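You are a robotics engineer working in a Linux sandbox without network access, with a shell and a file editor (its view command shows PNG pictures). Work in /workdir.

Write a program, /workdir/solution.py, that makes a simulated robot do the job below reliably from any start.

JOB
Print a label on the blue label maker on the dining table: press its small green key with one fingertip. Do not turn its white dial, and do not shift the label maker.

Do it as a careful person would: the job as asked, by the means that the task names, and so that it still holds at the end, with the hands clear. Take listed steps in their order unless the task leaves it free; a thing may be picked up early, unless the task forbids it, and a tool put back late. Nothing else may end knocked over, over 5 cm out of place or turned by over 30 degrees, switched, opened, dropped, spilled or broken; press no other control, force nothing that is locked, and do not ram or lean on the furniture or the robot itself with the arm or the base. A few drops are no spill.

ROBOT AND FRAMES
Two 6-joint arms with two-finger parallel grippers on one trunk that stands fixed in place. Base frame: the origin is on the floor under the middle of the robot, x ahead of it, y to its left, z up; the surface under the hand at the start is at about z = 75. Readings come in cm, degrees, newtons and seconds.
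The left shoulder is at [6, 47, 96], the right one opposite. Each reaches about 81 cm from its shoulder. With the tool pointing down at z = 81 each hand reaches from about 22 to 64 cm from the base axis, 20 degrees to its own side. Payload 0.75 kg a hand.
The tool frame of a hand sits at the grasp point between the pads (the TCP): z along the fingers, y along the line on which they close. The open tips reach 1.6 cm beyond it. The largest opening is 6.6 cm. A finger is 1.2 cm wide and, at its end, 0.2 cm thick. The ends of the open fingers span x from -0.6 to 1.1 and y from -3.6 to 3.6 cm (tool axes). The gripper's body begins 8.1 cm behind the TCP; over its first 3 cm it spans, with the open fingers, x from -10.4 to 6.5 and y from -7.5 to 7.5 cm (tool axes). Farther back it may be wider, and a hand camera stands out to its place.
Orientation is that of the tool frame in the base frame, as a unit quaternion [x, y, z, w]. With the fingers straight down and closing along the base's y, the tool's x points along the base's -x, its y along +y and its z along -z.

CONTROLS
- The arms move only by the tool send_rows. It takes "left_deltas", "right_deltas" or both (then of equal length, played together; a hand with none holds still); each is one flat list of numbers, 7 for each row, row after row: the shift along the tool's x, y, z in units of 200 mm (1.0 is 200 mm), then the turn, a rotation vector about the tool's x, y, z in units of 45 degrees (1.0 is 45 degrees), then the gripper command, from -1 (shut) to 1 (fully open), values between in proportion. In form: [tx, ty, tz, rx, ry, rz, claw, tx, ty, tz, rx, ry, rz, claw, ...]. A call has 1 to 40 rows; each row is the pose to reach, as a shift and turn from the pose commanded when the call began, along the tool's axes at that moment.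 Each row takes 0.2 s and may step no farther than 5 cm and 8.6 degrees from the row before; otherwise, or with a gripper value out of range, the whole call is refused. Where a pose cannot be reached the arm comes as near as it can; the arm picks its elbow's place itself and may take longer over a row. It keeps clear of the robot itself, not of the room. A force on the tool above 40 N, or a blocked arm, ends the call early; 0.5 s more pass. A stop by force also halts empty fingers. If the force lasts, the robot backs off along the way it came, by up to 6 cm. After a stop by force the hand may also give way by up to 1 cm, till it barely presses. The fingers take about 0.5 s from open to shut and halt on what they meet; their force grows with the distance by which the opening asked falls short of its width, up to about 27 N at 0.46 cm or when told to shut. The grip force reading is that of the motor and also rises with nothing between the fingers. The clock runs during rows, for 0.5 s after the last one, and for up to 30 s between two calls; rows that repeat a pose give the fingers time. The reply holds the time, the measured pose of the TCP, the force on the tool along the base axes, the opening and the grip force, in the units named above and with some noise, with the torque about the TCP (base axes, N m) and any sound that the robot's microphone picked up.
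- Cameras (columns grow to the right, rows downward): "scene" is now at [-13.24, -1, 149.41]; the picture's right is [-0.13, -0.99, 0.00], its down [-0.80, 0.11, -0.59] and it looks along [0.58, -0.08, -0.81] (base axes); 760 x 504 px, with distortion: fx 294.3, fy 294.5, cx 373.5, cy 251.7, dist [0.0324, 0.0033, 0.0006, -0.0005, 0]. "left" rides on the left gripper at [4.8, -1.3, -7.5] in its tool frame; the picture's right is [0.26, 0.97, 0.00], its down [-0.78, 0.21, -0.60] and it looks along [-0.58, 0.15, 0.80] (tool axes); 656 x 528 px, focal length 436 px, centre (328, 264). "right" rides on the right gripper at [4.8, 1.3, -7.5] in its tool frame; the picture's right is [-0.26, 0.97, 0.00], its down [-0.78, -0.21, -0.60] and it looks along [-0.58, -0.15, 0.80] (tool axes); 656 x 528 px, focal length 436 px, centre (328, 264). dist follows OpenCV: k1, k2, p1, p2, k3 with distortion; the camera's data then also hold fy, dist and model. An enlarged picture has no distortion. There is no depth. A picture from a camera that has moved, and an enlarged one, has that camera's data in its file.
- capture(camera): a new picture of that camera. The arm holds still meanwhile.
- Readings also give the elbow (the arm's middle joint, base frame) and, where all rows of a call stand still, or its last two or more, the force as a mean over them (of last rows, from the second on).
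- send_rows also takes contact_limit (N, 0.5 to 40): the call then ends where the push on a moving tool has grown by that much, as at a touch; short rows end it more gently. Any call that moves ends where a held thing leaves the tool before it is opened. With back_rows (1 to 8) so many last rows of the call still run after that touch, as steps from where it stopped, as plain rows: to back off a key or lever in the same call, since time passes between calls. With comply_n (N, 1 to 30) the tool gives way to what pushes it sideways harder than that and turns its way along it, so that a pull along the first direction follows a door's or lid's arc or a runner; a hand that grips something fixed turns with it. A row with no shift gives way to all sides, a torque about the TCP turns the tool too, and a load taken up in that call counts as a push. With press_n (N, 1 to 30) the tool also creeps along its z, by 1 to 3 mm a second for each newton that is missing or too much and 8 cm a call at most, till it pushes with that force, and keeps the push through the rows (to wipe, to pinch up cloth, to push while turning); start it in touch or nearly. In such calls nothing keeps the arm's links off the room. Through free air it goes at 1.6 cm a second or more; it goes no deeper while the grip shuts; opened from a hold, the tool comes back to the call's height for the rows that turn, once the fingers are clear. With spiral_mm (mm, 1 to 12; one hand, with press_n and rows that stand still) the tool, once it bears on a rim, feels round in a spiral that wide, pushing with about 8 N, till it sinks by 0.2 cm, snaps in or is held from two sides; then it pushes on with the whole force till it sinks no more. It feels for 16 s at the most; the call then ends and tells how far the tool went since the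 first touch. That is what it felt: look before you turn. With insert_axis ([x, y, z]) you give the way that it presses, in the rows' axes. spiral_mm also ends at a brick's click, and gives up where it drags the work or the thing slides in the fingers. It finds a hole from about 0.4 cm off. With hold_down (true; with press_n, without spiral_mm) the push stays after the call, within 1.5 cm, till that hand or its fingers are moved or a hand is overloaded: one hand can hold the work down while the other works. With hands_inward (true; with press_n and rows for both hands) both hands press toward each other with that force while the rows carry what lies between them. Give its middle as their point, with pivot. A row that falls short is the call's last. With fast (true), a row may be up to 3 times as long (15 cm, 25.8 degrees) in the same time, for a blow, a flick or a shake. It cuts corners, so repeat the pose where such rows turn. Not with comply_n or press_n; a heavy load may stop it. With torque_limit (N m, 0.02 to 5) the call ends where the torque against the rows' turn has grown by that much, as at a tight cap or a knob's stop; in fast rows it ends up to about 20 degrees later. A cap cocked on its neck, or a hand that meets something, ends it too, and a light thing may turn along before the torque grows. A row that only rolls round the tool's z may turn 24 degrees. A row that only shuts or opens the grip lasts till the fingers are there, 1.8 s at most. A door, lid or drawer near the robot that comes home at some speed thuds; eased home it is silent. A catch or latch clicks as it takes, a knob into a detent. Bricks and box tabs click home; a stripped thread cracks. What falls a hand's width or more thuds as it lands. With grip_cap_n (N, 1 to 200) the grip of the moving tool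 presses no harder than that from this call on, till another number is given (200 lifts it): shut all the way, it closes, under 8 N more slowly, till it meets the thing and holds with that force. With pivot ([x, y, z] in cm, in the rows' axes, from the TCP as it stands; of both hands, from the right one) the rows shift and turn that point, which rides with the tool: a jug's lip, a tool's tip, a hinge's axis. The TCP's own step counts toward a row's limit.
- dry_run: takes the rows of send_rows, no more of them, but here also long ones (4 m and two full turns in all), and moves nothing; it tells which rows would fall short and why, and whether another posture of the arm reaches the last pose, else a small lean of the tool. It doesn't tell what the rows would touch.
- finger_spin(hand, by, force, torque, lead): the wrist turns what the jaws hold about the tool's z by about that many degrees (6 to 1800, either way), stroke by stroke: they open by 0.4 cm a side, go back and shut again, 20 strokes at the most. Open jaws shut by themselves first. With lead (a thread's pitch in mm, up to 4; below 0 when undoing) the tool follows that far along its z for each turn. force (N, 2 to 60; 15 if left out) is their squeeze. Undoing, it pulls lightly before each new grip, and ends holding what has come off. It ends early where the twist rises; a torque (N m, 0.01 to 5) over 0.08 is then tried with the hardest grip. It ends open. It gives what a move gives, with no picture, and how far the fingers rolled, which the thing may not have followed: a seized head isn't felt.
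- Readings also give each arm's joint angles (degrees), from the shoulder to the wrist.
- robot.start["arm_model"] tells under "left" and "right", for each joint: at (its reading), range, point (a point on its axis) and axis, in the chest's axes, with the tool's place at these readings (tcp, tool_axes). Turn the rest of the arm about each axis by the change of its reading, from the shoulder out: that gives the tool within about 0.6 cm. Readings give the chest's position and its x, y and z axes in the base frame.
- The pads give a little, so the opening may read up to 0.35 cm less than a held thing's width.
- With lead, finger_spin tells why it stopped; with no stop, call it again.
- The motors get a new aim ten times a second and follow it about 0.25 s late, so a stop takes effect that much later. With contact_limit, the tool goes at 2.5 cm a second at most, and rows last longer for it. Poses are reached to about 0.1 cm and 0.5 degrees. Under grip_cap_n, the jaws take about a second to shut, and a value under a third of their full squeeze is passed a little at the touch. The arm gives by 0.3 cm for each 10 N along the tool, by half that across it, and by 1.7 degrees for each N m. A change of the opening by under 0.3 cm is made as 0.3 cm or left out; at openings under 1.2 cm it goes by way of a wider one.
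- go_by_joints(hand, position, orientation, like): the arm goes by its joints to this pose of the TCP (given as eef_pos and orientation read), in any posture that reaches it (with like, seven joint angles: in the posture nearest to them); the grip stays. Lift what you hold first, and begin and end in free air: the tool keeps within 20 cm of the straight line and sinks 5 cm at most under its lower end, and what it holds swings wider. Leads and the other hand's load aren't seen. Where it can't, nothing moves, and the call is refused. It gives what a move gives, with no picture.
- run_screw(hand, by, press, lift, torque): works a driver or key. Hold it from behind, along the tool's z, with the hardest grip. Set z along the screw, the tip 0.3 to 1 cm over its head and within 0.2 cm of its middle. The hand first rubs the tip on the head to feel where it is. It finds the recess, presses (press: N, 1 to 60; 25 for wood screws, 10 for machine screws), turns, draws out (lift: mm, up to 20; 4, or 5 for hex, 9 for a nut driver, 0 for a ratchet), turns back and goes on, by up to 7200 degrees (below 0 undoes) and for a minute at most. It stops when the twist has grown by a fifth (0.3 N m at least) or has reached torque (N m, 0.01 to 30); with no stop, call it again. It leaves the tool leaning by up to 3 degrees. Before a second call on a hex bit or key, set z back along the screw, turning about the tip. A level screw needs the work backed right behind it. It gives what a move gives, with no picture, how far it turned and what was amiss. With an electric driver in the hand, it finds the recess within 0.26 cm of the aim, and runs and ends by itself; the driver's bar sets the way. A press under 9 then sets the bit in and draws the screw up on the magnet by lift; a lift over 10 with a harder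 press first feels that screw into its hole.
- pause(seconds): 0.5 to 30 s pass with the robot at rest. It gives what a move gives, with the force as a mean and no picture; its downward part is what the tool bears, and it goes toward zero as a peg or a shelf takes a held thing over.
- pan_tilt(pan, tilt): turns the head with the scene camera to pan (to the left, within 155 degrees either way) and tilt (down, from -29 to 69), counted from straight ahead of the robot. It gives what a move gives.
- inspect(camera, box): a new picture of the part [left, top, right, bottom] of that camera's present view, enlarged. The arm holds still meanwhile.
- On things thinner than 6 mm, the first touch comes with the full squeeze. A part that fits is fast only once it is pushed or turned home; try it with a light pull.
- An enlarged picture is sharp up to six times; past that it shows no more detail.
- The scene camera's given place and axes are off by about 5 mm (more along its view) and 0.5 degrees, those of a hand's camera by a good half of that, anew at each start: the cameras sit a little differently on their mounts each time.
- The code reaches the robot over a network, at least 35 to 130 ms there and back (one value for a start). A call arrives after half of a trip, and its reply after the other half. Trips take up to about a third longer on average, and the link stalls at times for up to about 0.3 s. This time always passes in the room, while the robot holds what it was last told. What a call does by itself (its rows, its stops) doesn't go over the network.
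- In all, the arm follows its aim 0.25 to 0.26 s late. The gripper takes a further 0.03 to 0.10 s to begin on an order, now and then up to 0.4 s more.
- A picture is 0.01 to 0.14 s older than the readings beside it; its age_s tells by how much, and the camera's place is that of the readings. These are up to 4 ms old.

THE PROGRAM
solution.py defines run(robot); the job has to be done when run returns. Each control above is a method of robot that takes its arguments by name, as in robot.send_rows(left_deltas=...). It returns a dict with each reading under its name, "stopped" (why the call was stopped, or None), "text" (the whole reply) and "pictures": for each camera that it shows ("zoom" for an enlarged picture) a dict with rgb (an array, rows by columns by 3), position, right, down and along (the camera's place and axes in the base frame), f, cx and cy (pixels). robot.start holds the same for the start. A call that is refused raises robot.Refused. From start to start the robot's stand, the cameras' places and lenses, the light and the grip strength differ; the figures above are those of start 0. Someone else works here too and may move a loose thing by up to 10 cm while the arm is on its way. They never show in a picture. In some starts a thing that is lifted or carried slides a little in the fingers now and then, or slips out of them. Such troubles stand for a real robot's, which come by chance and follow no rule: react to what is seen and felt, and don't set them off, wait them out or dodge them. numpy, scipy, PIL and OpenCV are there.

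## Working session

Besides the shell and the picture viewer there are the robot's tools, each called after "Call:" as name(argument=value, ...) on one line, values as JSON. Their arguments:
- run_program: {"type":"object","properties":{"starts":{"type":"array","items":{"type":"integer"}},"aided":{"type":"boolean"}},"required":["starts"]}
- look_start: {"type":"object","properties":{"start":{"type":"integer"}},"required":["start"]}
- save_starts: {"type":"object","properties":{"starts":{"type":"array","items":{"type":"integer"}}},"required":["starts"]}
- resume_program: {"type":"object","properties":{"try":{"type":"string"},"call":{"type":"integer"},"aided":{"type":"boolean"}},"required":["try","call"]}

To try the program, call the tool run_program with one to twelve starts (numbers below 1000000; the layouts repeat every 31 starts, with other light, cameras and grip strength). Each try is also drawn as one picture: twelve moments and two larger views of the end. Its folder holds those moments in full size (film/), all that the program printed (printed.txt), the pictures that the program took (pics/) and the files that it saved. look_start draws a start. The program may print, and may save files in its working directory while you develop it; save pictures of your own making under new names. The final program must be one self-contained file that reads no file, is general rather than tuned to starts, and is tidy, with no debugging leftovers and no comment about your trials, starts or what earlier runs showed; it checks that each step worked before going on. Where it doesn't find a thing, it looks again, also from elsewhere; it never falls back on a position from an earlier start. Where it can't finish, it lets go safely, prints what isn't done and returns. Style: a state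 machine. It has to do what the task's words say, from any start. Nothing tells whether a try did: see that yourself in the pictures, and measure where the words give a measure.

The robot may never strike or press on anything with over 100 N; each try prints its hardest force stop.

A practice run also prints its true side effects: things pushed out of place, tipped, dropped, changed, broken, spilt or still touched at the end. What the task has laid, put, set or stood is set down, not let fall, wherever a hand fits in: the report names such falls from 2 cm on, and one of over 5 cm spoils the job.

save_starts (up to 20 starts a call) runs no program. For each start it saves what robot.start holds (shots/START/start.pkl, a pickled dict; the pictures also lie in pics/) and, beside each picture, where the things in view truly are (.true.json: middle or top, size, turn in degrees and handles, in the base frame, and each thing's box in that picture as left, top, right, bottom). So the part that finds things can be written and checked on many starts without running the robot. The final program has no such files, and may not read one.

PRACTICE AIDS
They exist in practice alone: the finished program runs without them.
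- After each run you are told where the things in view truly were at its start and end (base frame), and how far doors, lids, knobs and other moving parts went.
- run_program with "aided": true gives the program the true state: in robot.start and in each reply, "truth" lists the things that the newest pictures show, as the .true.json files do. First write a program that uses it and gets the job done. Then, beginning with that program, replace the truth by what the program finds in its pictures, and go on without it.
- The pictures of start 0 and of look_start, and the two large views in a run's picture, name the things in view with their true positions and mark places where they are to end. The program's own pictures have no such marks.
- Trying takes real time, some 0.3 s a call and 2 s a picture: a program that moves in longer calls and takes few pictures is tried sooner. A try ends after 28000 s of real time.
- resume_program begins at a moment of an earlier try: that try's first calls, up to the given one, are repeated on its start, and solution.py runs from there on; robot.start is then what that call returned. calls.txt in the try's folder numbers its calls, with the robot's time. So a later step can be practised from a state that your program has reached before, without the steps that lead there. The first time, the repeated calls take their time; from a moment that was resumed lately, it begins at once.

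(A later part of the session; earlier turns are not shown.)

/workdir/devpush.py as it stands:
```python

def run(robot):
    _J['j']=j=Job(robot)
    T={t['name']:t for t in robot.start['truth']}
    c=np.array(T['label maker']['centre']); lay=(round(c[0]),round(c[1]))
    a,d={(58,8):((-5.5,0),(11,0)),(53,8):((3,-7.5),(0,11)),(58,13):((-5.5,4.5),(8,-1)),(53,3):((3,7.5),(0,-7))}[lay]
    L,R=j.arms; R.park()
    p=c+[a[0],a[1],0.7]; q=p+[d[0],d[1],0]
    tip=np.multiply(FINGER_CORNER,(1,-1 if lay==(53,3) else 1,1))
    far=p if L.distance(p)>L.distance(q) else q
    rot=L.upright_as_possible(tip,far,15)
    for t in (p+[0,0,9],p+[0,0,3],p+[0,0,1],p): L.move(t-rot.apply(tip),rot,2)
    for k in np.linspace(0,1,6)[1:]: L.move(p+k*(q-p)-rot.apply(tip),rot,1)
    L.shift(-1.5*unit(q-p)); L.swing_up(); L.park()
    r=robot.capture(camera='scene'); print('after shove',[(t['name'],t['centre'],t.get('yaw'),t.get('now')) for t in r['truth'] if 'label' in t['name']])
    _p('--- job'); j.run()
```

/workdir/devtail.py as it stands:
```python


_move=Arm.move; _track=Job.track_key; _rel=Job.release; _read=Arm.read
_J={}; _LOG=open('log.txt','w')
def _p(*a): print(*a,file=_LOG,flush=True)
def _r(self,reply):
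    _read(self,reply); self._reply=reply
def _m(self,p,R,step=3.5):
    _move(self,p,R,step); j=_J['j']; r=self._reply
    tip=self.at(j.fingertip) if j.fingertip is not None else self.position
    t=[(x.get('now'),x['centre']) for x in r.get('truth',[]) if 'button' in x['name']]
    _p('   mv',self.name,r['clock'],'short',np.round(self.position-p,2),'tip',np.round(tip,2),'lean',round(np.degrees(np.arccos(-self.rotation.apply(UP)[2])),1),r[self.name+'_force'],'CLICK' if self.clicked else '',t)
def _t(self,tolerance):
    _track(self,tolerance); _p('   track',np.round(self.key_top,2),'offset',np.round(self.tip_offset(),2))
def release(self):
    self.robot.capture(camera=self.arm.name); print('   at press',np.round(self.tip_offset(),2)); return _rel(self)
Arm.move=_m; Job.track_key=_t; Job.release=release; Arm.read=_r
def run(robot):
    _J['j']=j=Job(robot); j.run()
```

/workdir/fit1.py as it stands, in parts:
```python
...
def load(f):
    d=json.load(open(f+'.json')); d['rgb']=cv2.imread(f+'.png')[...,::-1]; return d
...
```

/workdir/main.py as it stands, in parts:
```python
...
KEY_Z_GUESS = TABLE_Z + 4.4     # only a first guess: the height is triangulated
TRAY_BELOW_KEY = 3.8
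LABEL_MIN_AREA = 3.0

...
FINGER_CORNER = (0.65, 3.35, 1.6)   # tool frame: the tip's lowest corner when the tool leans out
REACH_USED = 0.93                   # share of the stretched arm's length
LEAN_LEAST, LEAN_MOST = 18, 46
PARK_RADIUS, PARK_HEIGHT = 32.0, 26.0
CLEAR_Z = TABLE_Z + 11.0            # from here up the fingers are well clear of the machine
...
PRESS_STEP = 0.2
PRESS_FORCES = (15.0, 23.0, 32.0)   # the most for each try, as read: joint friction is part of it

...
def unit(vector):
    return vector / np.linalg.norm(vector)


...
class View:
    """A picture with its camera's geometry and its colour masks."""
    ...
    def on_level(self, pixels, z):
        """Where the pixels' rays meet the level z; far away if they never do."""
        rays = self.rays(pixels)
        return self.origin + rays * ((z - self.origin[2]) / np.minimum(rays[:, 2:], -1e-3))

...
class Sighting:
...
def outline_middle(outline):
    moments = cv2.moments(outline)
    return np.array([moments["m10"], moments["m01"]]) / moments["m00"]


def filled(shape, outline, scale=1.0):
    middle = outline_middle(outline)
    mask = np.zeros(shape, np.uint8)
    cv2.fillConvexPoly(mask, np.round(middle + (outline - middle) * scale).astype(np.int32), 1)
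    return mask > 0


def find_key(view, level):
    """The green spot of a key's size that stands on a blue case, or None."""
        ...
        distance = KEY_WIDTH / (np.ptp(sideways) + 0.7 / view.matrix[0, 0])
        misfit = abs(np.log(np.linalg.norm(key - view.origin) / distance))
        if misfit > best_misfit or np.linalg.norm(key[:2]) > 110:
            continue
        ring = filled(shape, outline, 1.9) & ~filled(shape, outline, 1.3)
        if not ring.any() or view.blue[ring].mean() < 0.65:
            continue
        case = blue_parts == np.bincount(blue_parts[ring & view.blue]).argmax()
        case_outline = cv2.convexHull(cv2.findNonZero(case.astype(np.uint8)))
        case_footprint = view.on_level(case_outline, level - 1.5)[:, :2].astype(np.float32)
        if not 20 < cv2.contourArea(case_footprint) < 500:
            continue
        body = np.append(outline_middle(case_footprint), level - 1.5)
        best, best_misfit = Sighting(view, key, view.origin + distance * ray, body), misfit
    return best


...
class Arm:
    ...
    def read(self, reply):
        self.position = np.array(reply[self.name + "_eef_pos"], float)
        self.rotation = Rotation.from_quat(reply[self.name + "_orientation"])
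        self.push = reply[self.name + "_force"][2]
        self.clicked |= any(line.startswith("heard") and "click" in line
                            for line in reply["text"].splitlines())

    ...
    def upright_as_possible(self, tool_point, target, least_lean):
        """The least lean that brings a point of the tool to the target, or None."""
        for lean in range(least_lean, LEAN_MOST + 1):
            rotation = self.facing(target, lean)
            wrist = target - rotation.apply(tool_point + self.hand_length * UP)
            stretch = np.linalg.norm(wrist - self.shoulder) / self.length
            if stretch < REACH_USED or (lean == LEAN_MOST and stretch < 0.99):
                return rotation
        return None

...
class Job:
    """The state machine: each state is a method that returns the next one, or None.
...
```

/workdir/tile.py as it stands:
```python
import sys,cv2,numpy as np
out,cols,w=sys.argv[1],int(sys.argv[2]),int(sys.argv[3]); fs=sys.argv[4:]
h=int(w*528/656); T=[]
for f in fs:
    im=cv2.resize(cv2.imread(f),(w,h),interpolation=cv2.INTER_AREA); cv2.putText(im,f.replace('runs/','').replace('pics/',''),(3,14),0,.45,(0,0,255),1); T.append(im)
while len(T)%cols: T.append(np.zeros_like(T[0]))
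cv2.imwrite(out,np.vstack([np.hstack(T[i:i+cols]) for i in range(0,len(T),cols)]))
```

View /workdir/t.png

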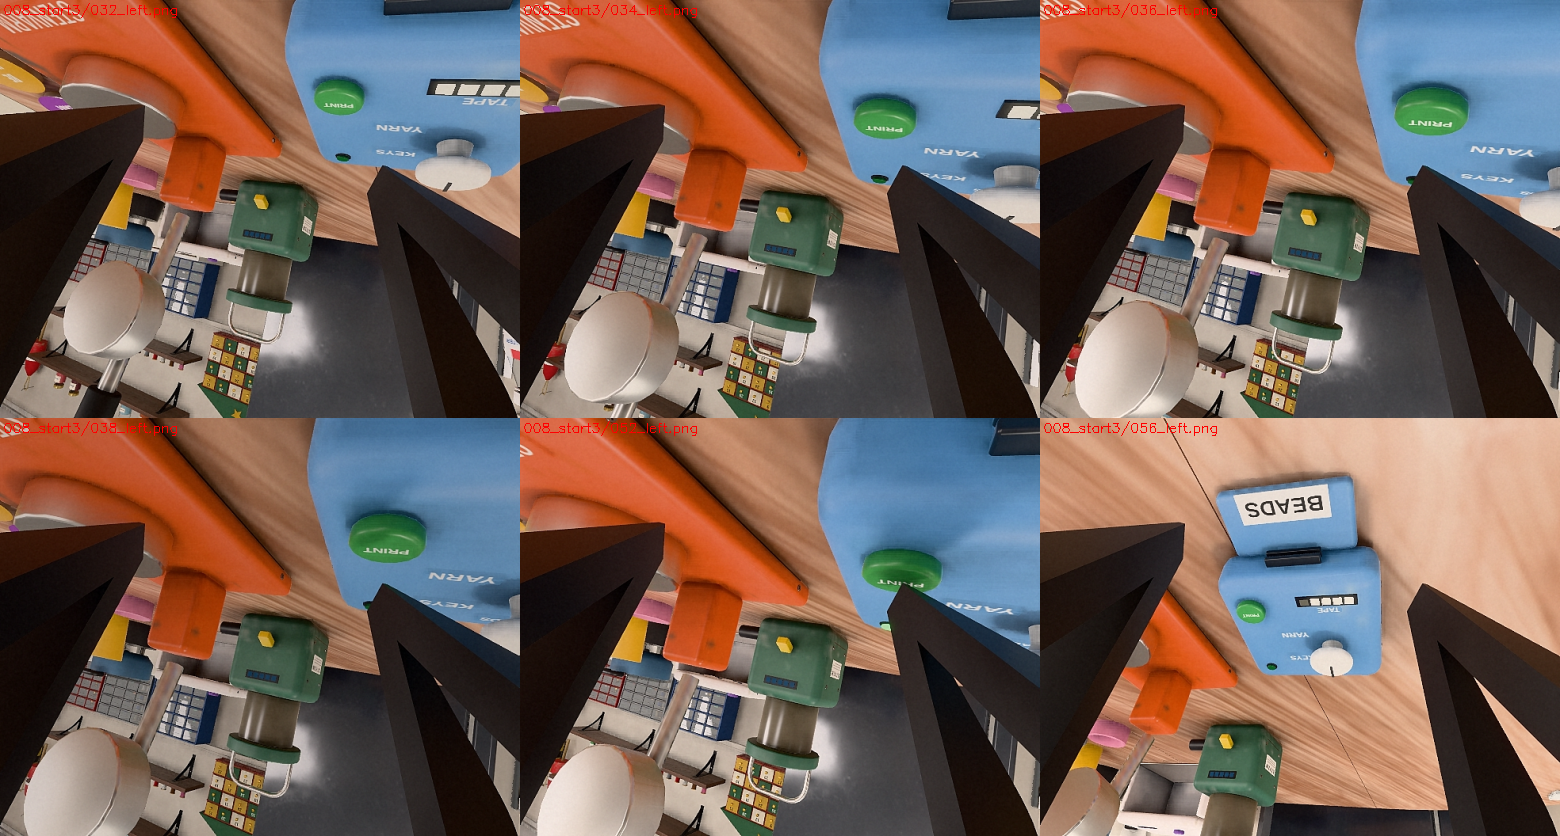

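```bash
cd /workdir && sed -i 's/^LEAN_LEAST, LEAN_MOST = 18, 46/LEAN_LEAST, LEAN_MOST = 18, 50/' main.py && sed -i 's/(58,8):((-5.5,0),(11,0))/(58,8):((-5.5,1.0),(10,-4.0))/' devpush.py && cat main.py devtail.py devpush.py > solution.py && python3 -c "import solution"
```

```text
(no output)
```

Call:
run_program(starts=[3], aided=true)

```text
start 3: the program ran to its end; ended at 87 s after 54 calls; force stops 0; side effects: labeler was pushed out of place; picture: runs/009_start3/film.png
truly, at the start (base frame, cm): label maker print button middle [56.5, 4.5, 79.4], slid to -0.0 (shut 0.0, open 0.3); label word dial middle [61.5, 10.0, 80.3], turned to 0.0 degrees (shut 0.0, open 120.0); badge blank middle [60.0, -25.5, 75.4], turned -90.0 degrees; label maker middle [58.0, 8.0, 77.0], turned -90.0 degrees; badge press lever middle [73.9, -12.0, 95.2], turned to -0.0 degrees (shut 0.0, open 78.0); rubber stamp middle [60.0, -36.0, 78.1], turned -90.0 degrees; badge blank middle [67.2, -25.5, 75.4], turned -90.0 degrees; badge press middle [71.0, -12.0, 79.1], turned -90.0 degrees; badge blank middle [74.4, -25.5, 75.4], turned -90.0 degrees; ink pad middle [60.0, -44.0, 75.7], turned 0.0 degrees
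truly, at the end (base frame, cm): label maker print button middle [66.3, 0.8, 79.4], slid to -0.0 (shut 0.0, open 0.3); label word dial middle [70.7, 6.8, 80.3], turned to 0.0 degrees (shut 0.0, open 120.0); badge blank middle [60.0, -25.5, 75.4], turned -90.0 degrees; rubber stamp middle [60.0, -36.0, 78.1], turned -90.0 degrees; ink pad middle [60.0, -44.0, 75.7], turned 0.0 degrees
truly, parts that move: label maker print button slides from 0 (shut) to 3 (open) mm: -0 at the start, -0 to -0 on the way, -0 at the end; label word dial turns from 0 (shut) to 120 (open) degrees: 0 at the start, 0 to 0 on the way, 0 at the end; badge press lever turns from 0 (shut) to 78 (open) degrees: -0 at the start, -0 to -0 on the way, -0 at the end; crank lantern switch turns from 0 (shut) to 44 (open) degrees: -0 at the start, -0 to -0 on the way, -0 at the end
after shove [('label maker print button', [66.3, 0.8, 79.4], None, -0.0), ('label word dial', [70.7, 6.8, 80.3], None, 0.0)]
The label maker is off the middle of the view; following it.
hover: the key is out of reach.
hover: the key is out of reach.
hover: the key is out of reach.
hover: the key is out of reach.
hover: the key is out of reach.
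hover: the key is out of reach.
hover: the key is out of reach.
hover: the key is out of reach.
Not done: no printed label was seen; the key is out of reach.
```

```bash
cd /workdir && python3 - <<'E'
s=open('main.py').read()
s=s.replace('''REACH_USED = 0.93                   # share of the stretched arm's length
LEAN_LEAST, LEAN_MOST = 18, 50
''','''LEAN_LEAST, LEAN_EASY, LEAN_MOST = 18, 40, 54
STRETCH_EASY, STRETCH_MOST = 0.93, 0.995    # shares of the straight arm's length
''')
s=s.replace('''            if stretch < REACH_USED or (lean == LEAN_MOST and stretch < 0.99):
''','''            if stretch < np.interp(lean, (LEAN_EASY, LEAN_MOST), (STRETCH_EASY, STRETCH_MOST)):
''')
open('main.py','w').write(s)
E
grep -n "STRETCH\|REACH_USED" main.py; cat main.py devtail.py devpush.py > solution.py && python3 -c "import solution"
```

```text
27:STRETCH_EASY, STRETCH_MOST = 0.93, 0.995    # shares of the straight arm's length
260:            if stretch < np.interp(lean, (LEAN_EASY, LEAN_MOST), (STRETCH_EASY, STRETCH_MOST)):
```

Call:
run_program(starts=[3], aided=true)

```text
start 3: the program ran to its end; ended at 82 s after 57 calls; force stops 4, the hardest at 40 N; side effects: labeler was pushed out of place; picture: runs/010_start3/film.png
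truly, at the start (base frame, cm): label maker print button middle [56.5, 4.5, 79.4], slid to -0.0 (shut 0.0, open 0.3); label word dial middle [61.5, 10.0, 80.3], turned to 0.0 degrees (shut 0.0, open 120.0); badge blank middle [60.0, -25.5, 75.4], turned -90.0 degrees; label maker middle [58.0, 8.0, 77.0], turned -90.0 degrees; badge press lever middle [73.9, -12.0, 95.2], turned to -0.0 degrees (shut 0.0, open 78.0); rubber stamp middle [60.0, -36.0, 78.1], turned -90.0 degrees; badge blank middle [67.2, -25.5, 75.4], turned -90.0 degrees; badge press middle [71.0, -12.0, 79.1], turned -90.0 degrees; badge blank middle [74.4, -25.5, 75.4], turned -90.0 degrees; ink pad middle [60.0, -44.0, 75.7], turned 0.0 degrees
truly, at the end (base frame, cm): label maker print button middle [66.3, 0.8, 79.4], slid to -0.0 (shut 0.0, open 0.3); label word dial middle [70.9, 6.7, 80.3], turned to 0.0 degrees (shut 0.0, open 120.0); badge blank middle [60.0, -25.5, 75.4], turned -90.0 degrees; rubber stamp middle [60.0, -36.0, 78.1], turned -90.0 degrees; ink pad middle [60.0, -44.0, 75.7], turned 0.0 degrees
truly, parts that move: label maker print button slides from 0 (shut) to 3 (open) mm: -0 at the start, -0 to -0 on the way, -0 at the end; label word dial turns from 0 (shut) to 120 (open) degrees: 0 at the start, 0 to 0 on the way, 0 at the end; badge press lever turns from 0 (shut) to 78 (open) degrees: -0 at the start, -0 to -0 on the way, -0 at the end; crank lantern switch turns from 0 (shut) to 44 (open) degrees: -0 at the start, -0 to -0 on the way, -0 at the end; lantern crank turns from 0 (shut) to 360 (open) degrees: -0 at the start, -0 to -0 on the way, -0 at the end
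after shove [('label maker print button', [66.3, 0.8, 79.4], None, -0.0), ('label word dial', [70.9, 6.7, 80.3], None, 0.0)]
The label maker is off the middle of the view; following it.
descend: the key is not seen under the hand.
search: the left arm was stopped: stopped in row 4 (left hand): the force on the tool passed its limit at 40 N (the readings are from after the stop); the commanded pose is now the measured one.
descend: the key is not seen under the hand.
search: the left arm was stopped: stopped in row 5 (left hand): the force on the tool passed its limit at 40 N (the readings are from after the stop); the commanded pose is now the measured one.
search: the left arm was stopped: stopped in row 4 (left hand): the force on the tool passed its limit at 40 N (the readings are from after the stop); the commanded pose is now the measured one.
search: the left arm was stopped: stopped in row 5 (left hand): the force on the tool passed its limit at 40 N (the readings are from after the stop); the commanded pose is now the measured one.
hover: the key is out of reach.
hover: the key is out of reach.
Not done: no printed label was seen; the key is out of reach.
```

```bash
cd /workdir && sed -n '/--- job/,$p' runs/010_start3/log.txt; ls runs/010_start3/pics/*left.png; python3 tile.py t.png 3 520 $(ls runs/010_start3/pics/*left.png | sed -n '3,11p')
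```

```text
--- job
   mv left 28.6 short [-0.27  0.25  0.56] tip [45.91 12.54 94.18] lean 0.4 [-18.7, 15.9, -5.7]  [(-0.0, [66.3, 0.8, 79.4])]
   mv left 30.2 short [-0.26 -0.04 -0.12] tip [54.08 10.44 89.35] lean 16.4 [-20.3, 15.0, -0.5]  [(-0.0, [66.3, 0.8, 79.4])]
   mv left 32.5 short [ 0.26  0.32 -0.04] tip [62.45  3.24 83.17] lean 52.5 [-15.4, 15.9, 5.3]  [(-0.0, [66.3, 0.8, 79.4])]
   track [ 6.582e+01 -2.000e-02  8.033e+01] offset [-3.18  3.11  2.84]
   mv left 34.0 short [ 0.23 -0.2   0.02] tip [63.93  0.95 82.62] lean 53.1 [-21.1, 20.9, 3.4]  [(-0.0, [66.3, 0.8, 79.4])]
   track [6.598e+01 6.000e-02 8.024e+01] offset [-1.85  0.74  2.38]
   mv left 35.2 short [-0.3  -0.22  0.13] tip [65.14  0.18 81.98] lean 53.2 [-25.0, 22.7, 4.2]  [(-0.0, [66.3, 0.8, 79.4])]
   track [65.98  0.16 80.21] offset [-0.64 -0.14  1.77]
   mv left 36.3 short [-0.    0.07 -0.11] tip [65.78  0.39 81.2 ] lean 53.0 [-26.5, 24.0, 4.7]  [(-0.0, [66.3, 0.8, 79.4])]
   mv left 39.7 short [-0.14  0.03 -3.01] tip [66.06  0.23 89.39] lean 59.3 [26.0, -26.9, -4.9]  [(-0.0, [66.3, 0.8, 79.4])]
   mv left 44.3 short [-0.02 -0.06  0.91] tip [ 32.03  29.12 100.3 ] lean 2.1 [10.2, -11.0, 1.8]  [(-0.0, [66.3, 0.8, 79.4])]
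   mv left 48.8 short [-0.44  0.02  0.69] tip [53.93 12.96 89.26] lean 14.2 [-20.9, 16.3, -4.0]  [(-0.0, [66.3, 0.8, 79.4])]
   mv left 51.3 short [ 0.05  0.37 -0.31] tip [62.26  3.35 82.94] lean 52.2 [-15.0, 16.1, 6.4]  [(-0.0, [66.3, 0.8, 79.4])]
   track [6.577e+01 6.000e-02 8.035e+01] offset [-3.31  3.14  2.6 ]
   mv left 52.8 short [ 0.23 -0.02  0.08] tip [63.88  1.22 82.71] lean 52.7 [-21.4, 21.7, 3.8]  [(-0.0, [66.3, 0.8, 79.4])]
   track [6.592e+01 7.000e-02 8.026e+01] offset [-1.84  1.    2.45]
   mv left 54.0 short [-0.28 -0.28 -0.09] tip [65.1   0.13 81.79] lean 52.7 [-26.0, 23.9, 4.2]  [(-0.0, [66.3, 0.8, 79.4])]
   track [66.02  0.2  80.19] offset [-0.73 -0.23  1.6 ]
   mv left 55.1 short [ 0.11 -0.1  -0.04] tip [65.94  0.26 81.25] lean 52.7 [-27.4, 23.8, 4.6]  [(-0.0, [66.3, 0.8, 79.4])]
   mv left 61.3 short [-0.07  0.11 -3.19] tip [65.94  0.62 90.73] lean 59.6 [10.4, -9.6, -5.7]  [(-0.0, [66.3, 0.8, 79.4])]
   mv left 65.7 short [0.11 0.01 0.97] tip [ 32.23  29.24 100.34] lean 2.5 [10.4, -9.9, 2.7]  [(-0.0, [66.3, 0.8, 79.4])]
   mv right 70.2 short [-0.43 -0.14 -0.11] tip [49.04 -2.25 86.22] lean 21.1 [-17.6, -16.3, 0.0]  [(-0.0, [66.3, 0.8, 79.4])]
   mv right 73.6 short [ 0.41  0.16 -0.79] tip [ 27.05 -22.98  98.6 ] lean 0.5 [11.1, 8.6, 1.4]  [(-0.0, [66.3, 0.8, 79.4])]
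   mv right 78.2 short [-0.31 -0.23  0.76] tip [49.17 -2.33 87.09] lean 22.0 [-18.2, -16.8, -0.3]  [(-0.0, [66.3, 0.8, 79.4])]
   mv right 81.6 short [ 0.22  0.5  -0.63] tip [ 26.92 -22.69  98.76] lean 0.2 [12.2, 9.7, 2.0]  [(-0.0, [66.3, 0.8, 79.4])]
runs/010_start3/pics/000_left.png
runs/010_start3/pics/021_left.png
runs/010_start3/pics/023_left.png
runs/010_start3/pics/026_left.png
runs/010_start3/pics/028_left.png
runs/010_start3/pics/030_left.png
runs/010_start3/pics/032_left.png
runs/010_start3/pics/041_left.png
runs/010_start3/pics/044_left.png
runs/010_start3/pics/046_left.png
runs/010_start3/pics/048_left.png
runs/010_start3/pics/050_left.png
```

View /workdir/t.png

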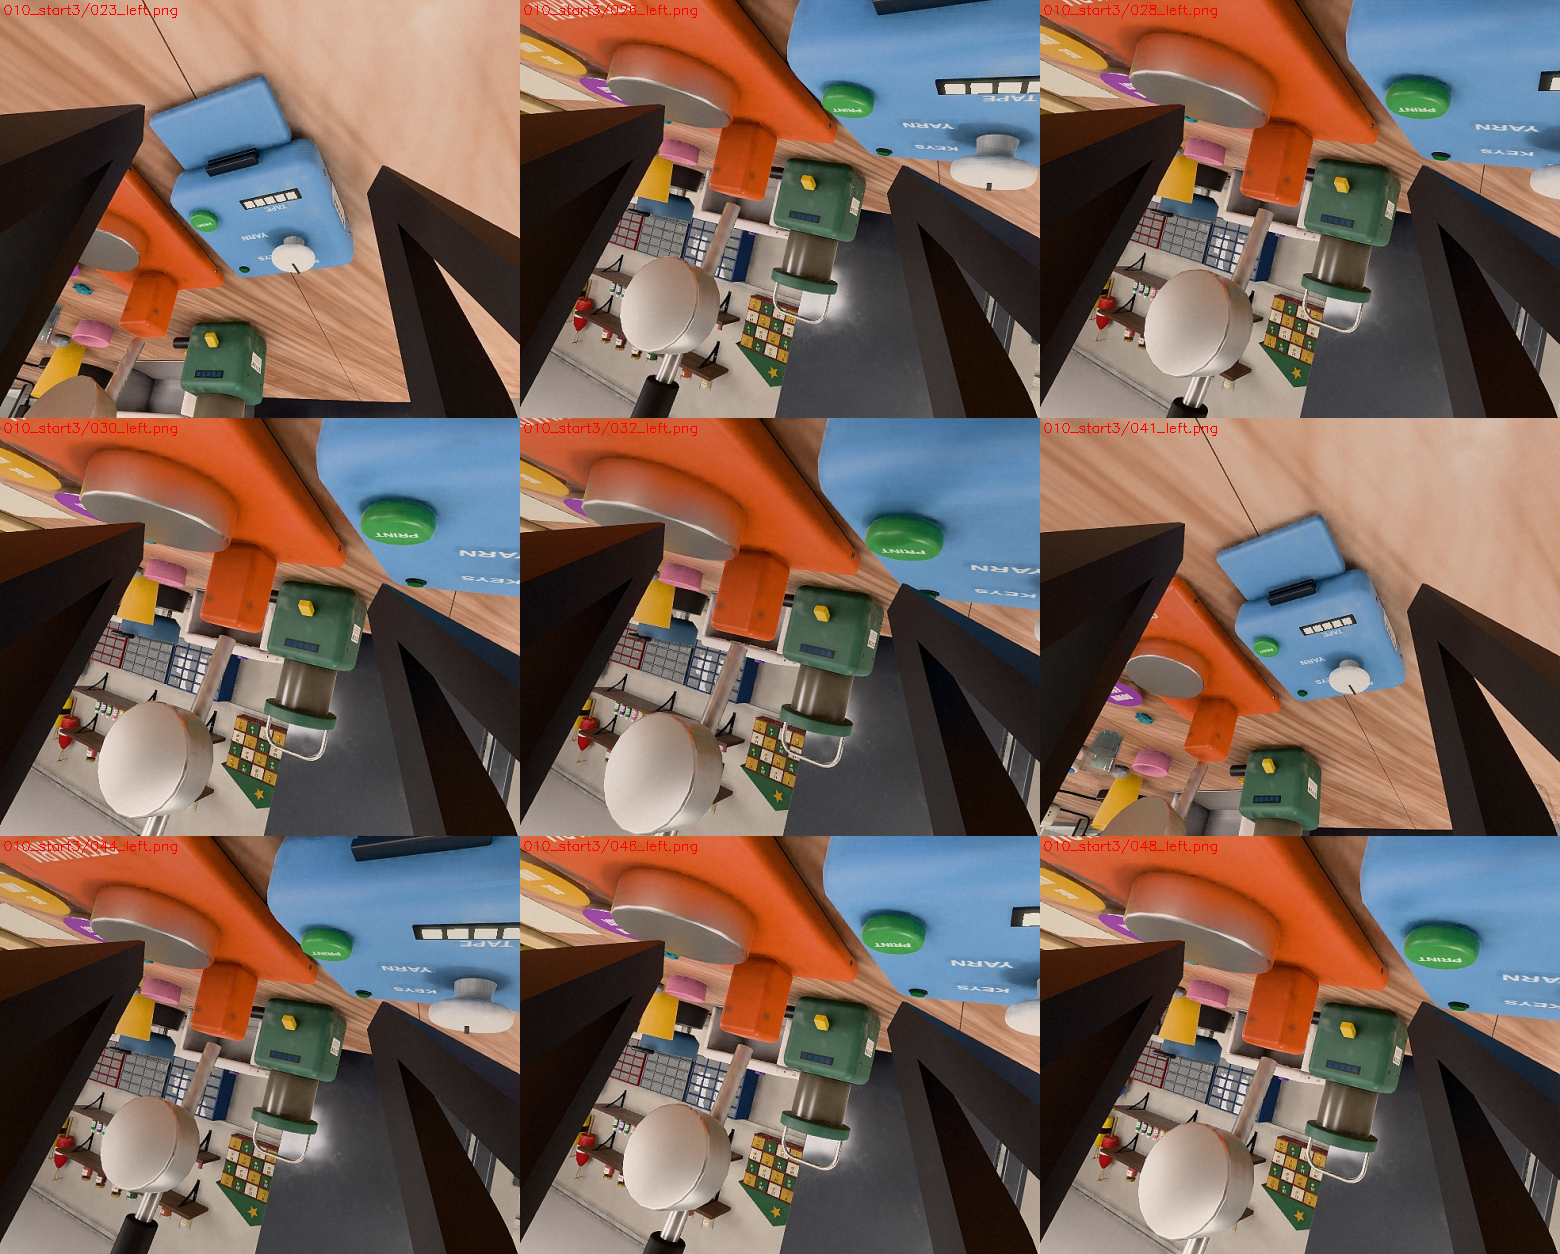

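```bash
cd /workdir && cat > why.py <<'E'
import json,sys,numpy as np,cv2
from PIL import Image
import main as S
for f in sys.argv[1:]:
    p=json.load(open(f[:-4]+'.json')); p['rgb']=np.array(Image.open(f).convert('RGB'))
    view=S.View(p); level=79.85; shape=view.green.shape
    _, blue_parts = cv2.connectedComponents(view.blue.astype(np.uint8))
    outlines,_=cv2.findContours(view.green.astype(np.uint8),cv2.RETR_EXTERNAL,cv2.CHAIN_APPROX_SIMPLE)
    for o in map(cv2.convexHull,outlines):
        if cv2.contourArea(o)<500: continue
        c=o.reshape(-1,2); px=S.outline_middle(o); key=view.on_level(px,level)[0]
        ray,rays=view.rays(px)[0],view.rays(c)
        sw=rays@S.unit(np.cross(ray,S.UP))/(rays@ray); d=S.KEY_WIDTH/(np.ptp(sw)+0.7/436)
        ring=S.filled(shape,o,1.9)&~S.filled(shape,o,1.3)
        if not (ring&view.blue).any(): continue
        case=blue_parts==np.bincount(blue_parts[ring&view.blue]).argmax()
        fp=view.on_level(cv2.convexHull(cv2.findNonZero(case.astype(np.uint8))),level-1.5)[:,:2].astype(np.float32)
        print(f[-12:],px.round(),'misfit',round(np.log(np.linalg.norm(key-view.origin)/d),2),'ring',view.blue[ring].mean().round(2),'area',round(cv2.contourArea(fp)))
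E
python3 why.py runs/010_start3/pics/0{26,28,30,32,44,46,48,50}_left.png runs/008_start3/pics/0{32,34,36,38}_left.png $(ls runs/006_start6/pics/*right.png | tail -5)
```

```text
026_left.png [358. 357.] misfit 6.14 ring 0.05 area 63263
026_left.png [377. 254.] misfit 2.13 ring 0.04 area 63263
026_left.png [413. 128.] misfit 0.03 ring 0.71 area 199
028_left.png [393. 257.] misfit 2.17 ring 0.02 area 32209
028_left.png [476. 125.] misfit 0.01 ring 0.75 area 140
030_left.png [399. 264.] misfit 2.27 ring 0.02 area 23132
030_left.png [502. 133.] misfit 0.0 ring 0.76 area 123
032_left.png [372. 385.] misfit 5.77 ring 0.0 area 22428
032_left.png [394. 271.] misfit 2.47 ring 0.04 area 22428
032_left.png [484. 152.] misfit 0.0 ring 0.73 area 1485
044_left.png [358. 362.] misfit 6.12 ring 0.05 area 60901
044_left.png [378. 259.] misfit 2.14 ring 0.04 area 207
044_left.png [412. 138.] misfit 0.03 ring 0.7 area 207
046_left.png [393. 259.] misfit 2.15 ring 0.03 area 37622
046_left.png [471. 124.] misfit 0.01 ring 0.75 area 140
048_left.png [401. 269.] misfit 2.29 ring 0.02 area 20920
048_left.png [506. 141.] misfit 0.0 ring 0.76 area 123
050_left.png [374. 388.] misfit 5.81 ring 0.0 area 24504
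050_left.png [397. 273.] misfit 2.42 ring 0.03 area 24504
050_left.png [492. 148.] misfit -0.0 ring 0.74 area 1364
032_left.png [326. 381.] misfit 6.46 ring 0.2 area 143845
032_left.png [345. 279.] misfit 1.97 ring 0.01 area 143845
032_left.png [427. 123.] misfit -0.0 ring 0.9 area 291
034_left.png [329. 405.] misfit 6.22 ring 0.18 area 113570
034_left.png [349. 296.] misfit 2.12 ring 0.02 area 113570
034_left.png [460. 150.] misfit 0.02 ring 0.91 area 462
036_left.png [335. 414.] misfit 6.18 ring 0.16 area 94684
036_left.png [355. 300.] misfit 2.15 ring 0.02 area 94684
036_left.png [493. 141.] misfit 0.01 ring 0.93 area 371
038_left.png [331. 420.] misfit 6.08 ring 0.14 area 84369
038_left.png [352. 305.] misfit 2.23 ring 0.03 area 84369
038_left.png [488. 152.] misfit 0.01 ring 0.91 area 308
08_right.png [430. 127.] misfit -0.1 ring 0.98 area 163
10_right.png [454.  93.] misfit -0.1 ring 0.98 area 148
13_right.png [461.  98.] misfit -0.1 ring 0.95 area 143
26_right.png [473. 132.] misfit -0.17 ring 0.92 area 141
30_right.png [304. 237.] misfit -0.06 ring 1.0 area 196
```

```bash
cd /workdir && python3 - <<'E'
s=open('main.py').read()
old=s[s.index("        case_outline = cv2.convexHull("):s.index("        best, best_misfit = Sighting(")]
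new='''        spots = view.on_level(np.argwhere(case)[:, ::-1], level - CASE_BELOW_KEY)[:, :2]
        spots = spots[np.linalg.norm(spots - key[:2], axis=1) < CASE_REACH]
        footprint = cv2.convexHull(np.vstack([spots, key[:2]]).astype(np.float32))
        if not 20 < cv2.contourArea(footprint) < 500:
            continue
        body = np.append(outline_middle(footprint), level - CASE_BELOW_KEY)
'''
s=s.replace(old,new)
s=s.replace("TRAY_BELOW_KEY = 3.8\n","CASE_BELOW_KEY, TRAY_BELOW_KEY = 1.5, 3.8\nCASE_REACH = 17.0               # no part of the case is farther from the key\n")
open('main.py','w').write(s)
E
cp main.py solution.py; cat offl.py; python3 offl.py | tail -42
cat > reg.py <<'E'
import json,glob,numpy as np,time
from PIL import Image
import main as N, main_v1 as O
bad=0;n=0;T=0
for f in sorted(glob.glob('runs/0[01][06789]_*/pics/*.png')):
    try: p=json.load(open(f[:-4]+'.json'))
    except Exception: continue
    p['rgb']=np.array(Image.open(f).convert('RGB'))
    t=time.time(); a=N.find_key(N.View(p),79.4); T=max(T,time.time()-t); b=O.find_key(O.View(p),79.4); n+=1
    if (a is None)!=(b is None): print(f,'new',a and a.key.round(1),'old',b and b.key.round(1))
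    elif a and np.linalg.norm(a.body-b.body)>0.5: print(f,'body',a.body.round(1),b.body.round(1))
print(n,T)
E
python3 reg.py
```

```text
import pickle,json,glob,numpy as np,time,solution as S
from scipy.spatial.transform import Rotation as Rot
np.set_printoptions(precision=2,suppress=True,linewidth=200)
E=[];M={'left':[],'right':[]};models=set();t0=time.time()
for s in sorted(int(p.split('/')[1]) for p in glob.glob('shots/*')):
    d=pickle.load(open(f'shots/{s}/start.pkl','rb'))
    T={t['name']:t for t in json.load(open(f'shots/{s}/pics/000_scene.true.json'))['things']}
    k=np.array(T['label maker print button']['centre']) if 'label maker print button' in T else None
    models|={(c,p.get('model')) for c,p in d['pictures'].items()}
    g=S.find_key(S.View(d['pictures']['scene']),S.KEY_Z_GUESS)
    if g is None or k is None: print(s,'scene',g and g.key,k)
    else:
        E.append(np.r_[g.key-k,g.body-k])
        if np.linalg.norm(g.key-k)>2.5: print(s,'far',g.key-k)
    for h in M:
        v=S.View(d['pictures'][h]); e=S.mount_error(v,np.array(d[h+'_eef_pos']),Rot.from_quat(d[h+'_orientation']))
        if e is None: print(s,h,'no cal')
        else: M[h].append(e); v.origin+=Rot.from_quat(d[h+'_orientation']).apply(e)
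        g=S.find_key(v,S.KEY_Z_GUESS)
        if g: print(s,h,'hand',g.key-k,e)
E=np.array(E);print(len(E),E.mean(0),E.std(0),abs(E).max(0),models,time.time()-t0)
for h in M: A=np.array(M[h]);print(h,len(A),A.mean(0),A.std(0),np.linalg.norm(A,axis=1).max())
2 left hand [1.64 1.39 0.  ] [-0.36  0.17  0.28]
9 left hand [0.2  0.71 0.  ] [ 0.11  0.26 -0.14]
23 left hand [ 2.76 -0.56  0.  ] [ 0.04 -0.13 -0.3 ]
26 left hand [1.15 0.12 0.  ] [-0.23 -0.25 -0.26]
30 left hand [2.08 0.5  0.  ] [ 0.08 -0.19 -0.51]
40 [ 0.   -0.02  0.    1.02  3.37 -1.5 ] [0.93 0.53 0.   1.04 0.56 0.  ] [1.83 1.24 0.   3.1  4.7  1.5 ] {('right', None), ('left', None), ('scene', 'radial')} 1.3975965976715088
left 40 [-0.12  0.06  0.  ] [0.28 0.16 0.36] 0.8675073695451417
right 40 [-0.03  0.1   0.02] [0.24 0.19 0.3 ] 0.8855659397422004
runs/006_start23/pics/008_left.png body [63.   6.5 77.9] [63.7  6.6 77.9]
runs/006_start23/pics/011_left.png body [62.8  5.4 77.9] [65.9  6.2 77.9]
runs/006_start23/pics/013_left.png body [63.2  4.6 77.9] [67.1  5.5 77.9]
runs/006_start23/pics/015_left.png body [63.2  4.6 77.9] [66.1  5.2 77.9]
runs/006_start23/pics/030_left.png body [63.2  4.4 77.9] [65.2  4.8 77.9]
runs/006_start7/pics/006_left.png body [61.7  7.6 77.9] [62.9  7.8 77.9]
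runs/006_start7/pics/008_left.png body [61.5  6.9 77.9] [64.8  7.7 77.9]
runs/006_start7/pics/011_left.png body [62.1  6.4 77.9] [64.8  7.  77.9]
runs/006_start7/pics/013_left.png body [62.1  6.4 77.9] [64.2  6.8 77.9]
runs/006_start7/pics/025_left.png body [61.6  6.1 77.9] [62.5  6.3 77.9]
runs/007_start1/pics/028_left.png body [68.4  9.4 77.9] [73.4 10.9 77.9]
runs/007_start1/pics/030_left.png body [68.4  9.4 77.9] [72.6 10.7 77.9]
runs/007_start1/pics/044_left.png body [68.   9.3 77.9] [70.7 10.1 77.9]
runs/007_start3/pics/027_left.png new [66.9  3.2 79.4] old None
runs/007_start3/pics/029_left.png body [74.6  4.  77.9] [92.8  8.5 77.9]
runs/007_start3/pics/031_left.png body [74.5  4.1 77.9] [89.8  7.9 77.9]
runs/007_start3/pics/045_left.png body [74.   4.  77.9] [87.   6.9 77.9]
runs/008_start3/pics/032_left.png body [73.4  5.8 77.9] [78.   6.4 77.9]
runs/008_start3/pics/034_left.png new [66.9  3.5 79.4] old None
runs/008_start3/pics/036_left.png body [74.4  4.3 77.9] [90.3  8.1 77.9]
runs/008_start3/pics/038_left.png body [74.5  4.3 77.9] [85.6  7.  77.9]
runs/008_start3/pics/052_left.png body [74.3  4.2 77.9] [87.1  7.  77.9]
runs/010_start3/pics/032_left.png new [66.7  0.3 79.4] old None
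runs/010_start3/pics/050_left.png new [66.6  0.3 79.4] old None
177 0.031248092651367188
```

```bash
cd /workdir && cat > devmix.py <<'E'

_shove=run; _press=Job.press
def run(robot):
    c=[t['centre'] for t in robot.start['truth'] if t['name']=='label maker'][0]
    if (round(c[0]),round(c[1]))==(58,8): return _shove(robot)
    def press(self):
        if self.presses: return _press(self)
        self.presses+=1; self.before_press=self.seen; print('(dev: first press left out)'); return self.release
    Job.press=press
    _J['j']=j=Job(robot); j.run()
E
cat main.py devtail.py devpush.py devmix.py > solution.py && python3 -c "import solution"
```

```text
(no output)
```

Call:
run_program(starts=[3,2,1], aided=true)

```text
start 3: the program ran to its end; ended at 53 s after 43 calls; force stops 0; side effects: labeler was pushed out of place; picture: runs/011_start3/film.png
truly, at the start (base frame, cm): label maker print button middle [56.5, 4.5, 79.4], slid to -0.0 (shut 0.0, open 0.3); label word dial middle [61.5, 10.0, 80.3], turned to 0.0 degrees (shut 0.0, open 120.0); badge blank middle [60.0, -25.5, 75.4], turned -90.0 degrees; label maker middle [58.0, 8.0, 77.0], turned -90.0 degrees; badge press lever middle [73.9, -12.0, 95.2], turned to -0.0 degrees (shut 0.0, open 78.0); rubber stamp middle [60.0, -36.0, 78.1], turned -90.0 degrees; badge blank middle [67.2, -25.5, 75.4], turned -90.0 degrees; badge press middle [71.0, -12.0, 79.1], turned -90.0 degrees; badge blank middle [74.4, -25.5, 75.4], turned -90.0 degrees; ink pad middle [60.0, -44.0, 75.7], turned 0.0 degrees
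truly, at the end (base frame, cm): label maker print button middle [66.3, 1.2, 79.4], slid to -0.0 (shut 0.0, open 0.3); label word dial middle [70.8, 7.1, 80.3], turned to 0.0 degrees (shut 0.0, open 120.0); badge blank middle [60.0, -25.5, 75.4], turned -90.0 degrees; rubber stamp middle [60.0, -36.0, 78.1], turned -90.0 degrees
truly, parts that move: label maker print button slides from 0 (shut) to 3 (open) mm: -0 at the start, -0 to 3 on the way, -0 at the end; label word dial turns from 0 (shut) to 120 (open) degrees: 0 at the start, 0 to 0 on the way, 0 at the end; badge press lever turns from 0 (shut) to 78 (open) degrees: -0 at the start, -0 to -0 on the way, -0 at the end; crank lantern switch turns from 0 (shut) to 44 (open) degrees: -0 at the start, -0 to -0 on the way, -0 at the end; lantern crank turns from 0 (shut) to 360 (open) degrees: -0 at the start, -0 to -0 on the way, -0 at the end
after shove [('label maker print button', [66.3, 1.2, 79.4], None, -0.0), ('label word dial', [70.8, 7.1, 80.3], None, 0.0)]
The label maker is off the middle of the view; following it.
Key at [65.9  0.6 80.2]; the left fingertip is 1.1 cm over it and 0.2 cm to the side.
Pressed; the key clicked, force reading 9.1 N.
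   at press [ 0.29 -0.12 -0.26]
A label of 15 cm2 has come out.
Done: the label is printed.

start 2: the program ran to its end; ended at 46 s after 45 calls; force stops 0; side effects: none; picture: runs/011_start2/film.png
truly, at the start (base frame, cm): label maker print button middle [51.5, -0.5, 79.4], slid to -0.0 (shut 0.0, open 0.3); label word dial middle [56.5, 5.0, 80.3], turned to 0.0 degrees (shut 0.0, open 120.0); badge press lever middle [68.9, -17.0, 95.2], turned to -0.0 degrees (shut 0.0, open 78.0); label maker middle [53.0, 3.0, 77.0], turned -90.0 degrees; badge blank middle [55.0, -30.5, 75.4], turned -90.0 degrees; badge press middle [66.0, -17.0, 79.1], turned -90.0 degrees; badge blank middle [62.2, -30.5, 75.4], turned -90.0 degrees; rubber stamp middle [55.0, -41.0, 78.1], turned -90.0 degrees; badge blank middle [69.4, -30.5, 75.4], turned -90.0 degrees; ink pad middle [55.0, -49.0, 75.7], turned 0.0 degrees
truly, at the end (base frame, cm): label maker print button middle [51.5, -0.5, 79.4], slid to -0.0 (shut 0.0, open 0.3); label word dial middle [56.5, 5.0, 80.3], turned to 0.0 degrees (shut 0.0, open 120.0); badge blank middle [55.0, -30.5, 75.4], turned -90.0 degrees; rubber stamp middle [55.0, -41.0, 78.1], turned -90.0 degrees; label maker middle [53.0, 3.0, 77.0], turned -90.0 degrees; badge press lever middle [68.9, -17.0, 95.2], turned to -0.0 degrees (shut 0.0, open 78.0)
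truly, parts that move: label maker print button slides from 0 (shut) to 3 (open) mm: -0 at the start, -0 to 3 on the way, -0 at the end; label word dial turns from 0 (shut) to 120 (open) degrees: 0 at the start, 0 to 0 on the way, 0 at the end; badge press lever turns from 0 (shut) to 78 (open) degrees: -0 at the start, -0 to -0 on the way, -0 at the end
Key at [51.6 -0.6 79.7]; the right fingertip is 1.1 cm over it and 0.1 cm to the side.
(dev: first press left out)
   at press [0.06 0.09 1.13]
No label has come out.
Key at [51.6 -0.7 79.7]; the right fingertip is 1.2 cm over it and 0.1 cm to the side.
Pressed; the key clicked, force reading 6.7 N.
   at press [ 0.22  0.09 -0.25]
A label of 15 cm2 has come out.
Done: the label is printed.

start 1: the program ran to its end; ended at 43 s after 45 calls; force stops 0; side effects: none; picture: runs/011_start1/film.png
truly, at the start (base frame, cm): label maker print button middle [56.5, 9.5, 79.4], slid to -0.0 (shut 0.0, open 0.3); label word dial middle [61.5, 15.0, 80.3], turned to 0.0 degrees (shut 0.0, open 120.0); label maker middle [58.0, 13.0, 77.0], turned -90.0 degrees; badge blank middle [60.0, -20.5, 75.4], turned -90.0 degrees; rubber stamp middle [60.0, -31.0, 78.1], turned -90.0 degrees; badge press lever middle [73.9, -7.0, 95.2], turned to -0.0 degrees (shut 0.0, open 78.0); badge blank middle [67.2, -20.5, 75.4], turned -90.0 degrees
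truly, at the end (base frame, cm): label maker print button middle [56.5, 9.5, 79.4], slid to -0.0 (shut 0.0, open 0.3); label word dial middle [61.5, 15.0, 80.3], turned to 0.0 degrees (shut 0.0, open 120.0); label maker middle [58.0, 13.0, 77.0], turned -90.0 degrees; badge blank middle [60.0, -20.5, 75.4], turned -90.0 degrees; rubber stamp middle [60.0, -31.0, 78.1], turned -90.0 degrees
truly, parts that move: label maker print button slides from 0 (shut) to 3 (open) mm: -0 at the start, -0 to 3 on the way, -0 at the end; label word dial turns from 0 (shut) to 120 (open) degrees: 0 at the start, 0 to 0 on the way, 0 at the end; badge press lever turns from 0 (shut) to 78 (open) degrees: -0 at the start, -0 to -0 on the way, -0 at the end; crank lantern switch turns from 0 (shut) to 44 (open) degrees: -0 at the start, -0 to -0 on the way, -0 at the end
Key at [56.7  9.5 79.7]; the left fingertip is 1.0 cm over it and 0.2 cm to the side.
(dev: first press left out)
   at press [-0.18  0.1   0.98]
No label has come out.
Key at [56.6  9.6 79.6]; the left fingertip is 1.3 cm over it and 0.1 cm to the side.
Pressed; the key clicked, force reading 8.0 N.
   at press [ 0.12 -0.07 -0.19]
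A label of 15 cm2 has come out.
Done: the label is printed.
```

```bash
cd /workdir && sed -i 's/# the most for each try, as read: joint friction is part of it/# the most for each press, as read: joint friction is part of it/' main.py && cp main.py solution.py && python3 -m pyflakes solution.py 2>&1 | head; python3 -c "import solution" && sed -n 1,48p solution.py && awk 'length>102' solution.py
```

```text
python3.13: No module named pyflakes
"""Print one label: press the label maker's green key with a single fingertip.

The head camera finds the key and a hand camera places it exactly. One finger of
the open gripper presses it, while the other hangs beside the machine. Lengths
are in cm, angles in degrees and forces in N, in the base frame unless noted.
"""
from dataclasses import dataclass

import cv2
import numpy as np
from scipy.spatial.transform import Rotation

UP = np.array([0.0, 0.0, 1.0])
HANDS = ("left", "right")
TABLE_Z = 75.0

# The label maker.
KEY_WIDTH = 2.2
KEY_HALF_HEIGHT = 0.35
KEY_Z_GUESS = TABLE_Z + 4.4     # only a first guess: the height is triangulated
CASE_BELOW_KEY, TRAY_BELOW_KEY = 1.5, 3.8
CASE_REACH = 17.0               # no part of the case is farther from the key
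LABEL_MIN_AREA = 3.0

# The arms.
FINGER_CORNER = (0.65, 3.35, 1.6)   # tool frame: the tip's lowest corner when the tool leans out
LEAN_LEAST, LEAN_EASY, LEAN_MOST = 18, 40, 54
STRETCH_EASY, STRETCH_MOST = 0.93, 0.995    # shares of the straight arm's length
PARK_RADIUS, PARK_HEIGHT = 32.0, 26.0
CLEAR_Z = TABLE_Z + 11.0            # from here up the fingers are well clear of the machine
SWING_ANGLE, SWING_BEND = 8.0, 0.6
VIEW_RANGE = 29.0

# The press. An approach stage is the tip's height over the key and its setback
# along the camera's axis, which keeps the key in the picture.
HOVER = (3.0, 5.0)
DESCENT = ((2.2, 2.2), (1.6, 0.4), (1.1, 0.0), (0.9, 0.0), (0.8, 0.0), (0.7, 0.0))
AIM_INWARD = 0.25                   # the leaning fingertip's edge runs outward from its corner
PRESS_STEP = 0.2
PRESS_FORCES = (15.0, 23.0, 32.0)   # the most for each press, as read: joint friction is part of it

HEAD_VIEWS = ((0, 48), (25, 45), (-25, 45), (0, 32), (55, 45), (-55, 45))
MAX_TROUBLES = 8
MAX_STATES = 100


class Trouble(Exception):
    """A step did not work; the arm backs off and the key is sought again."""
```

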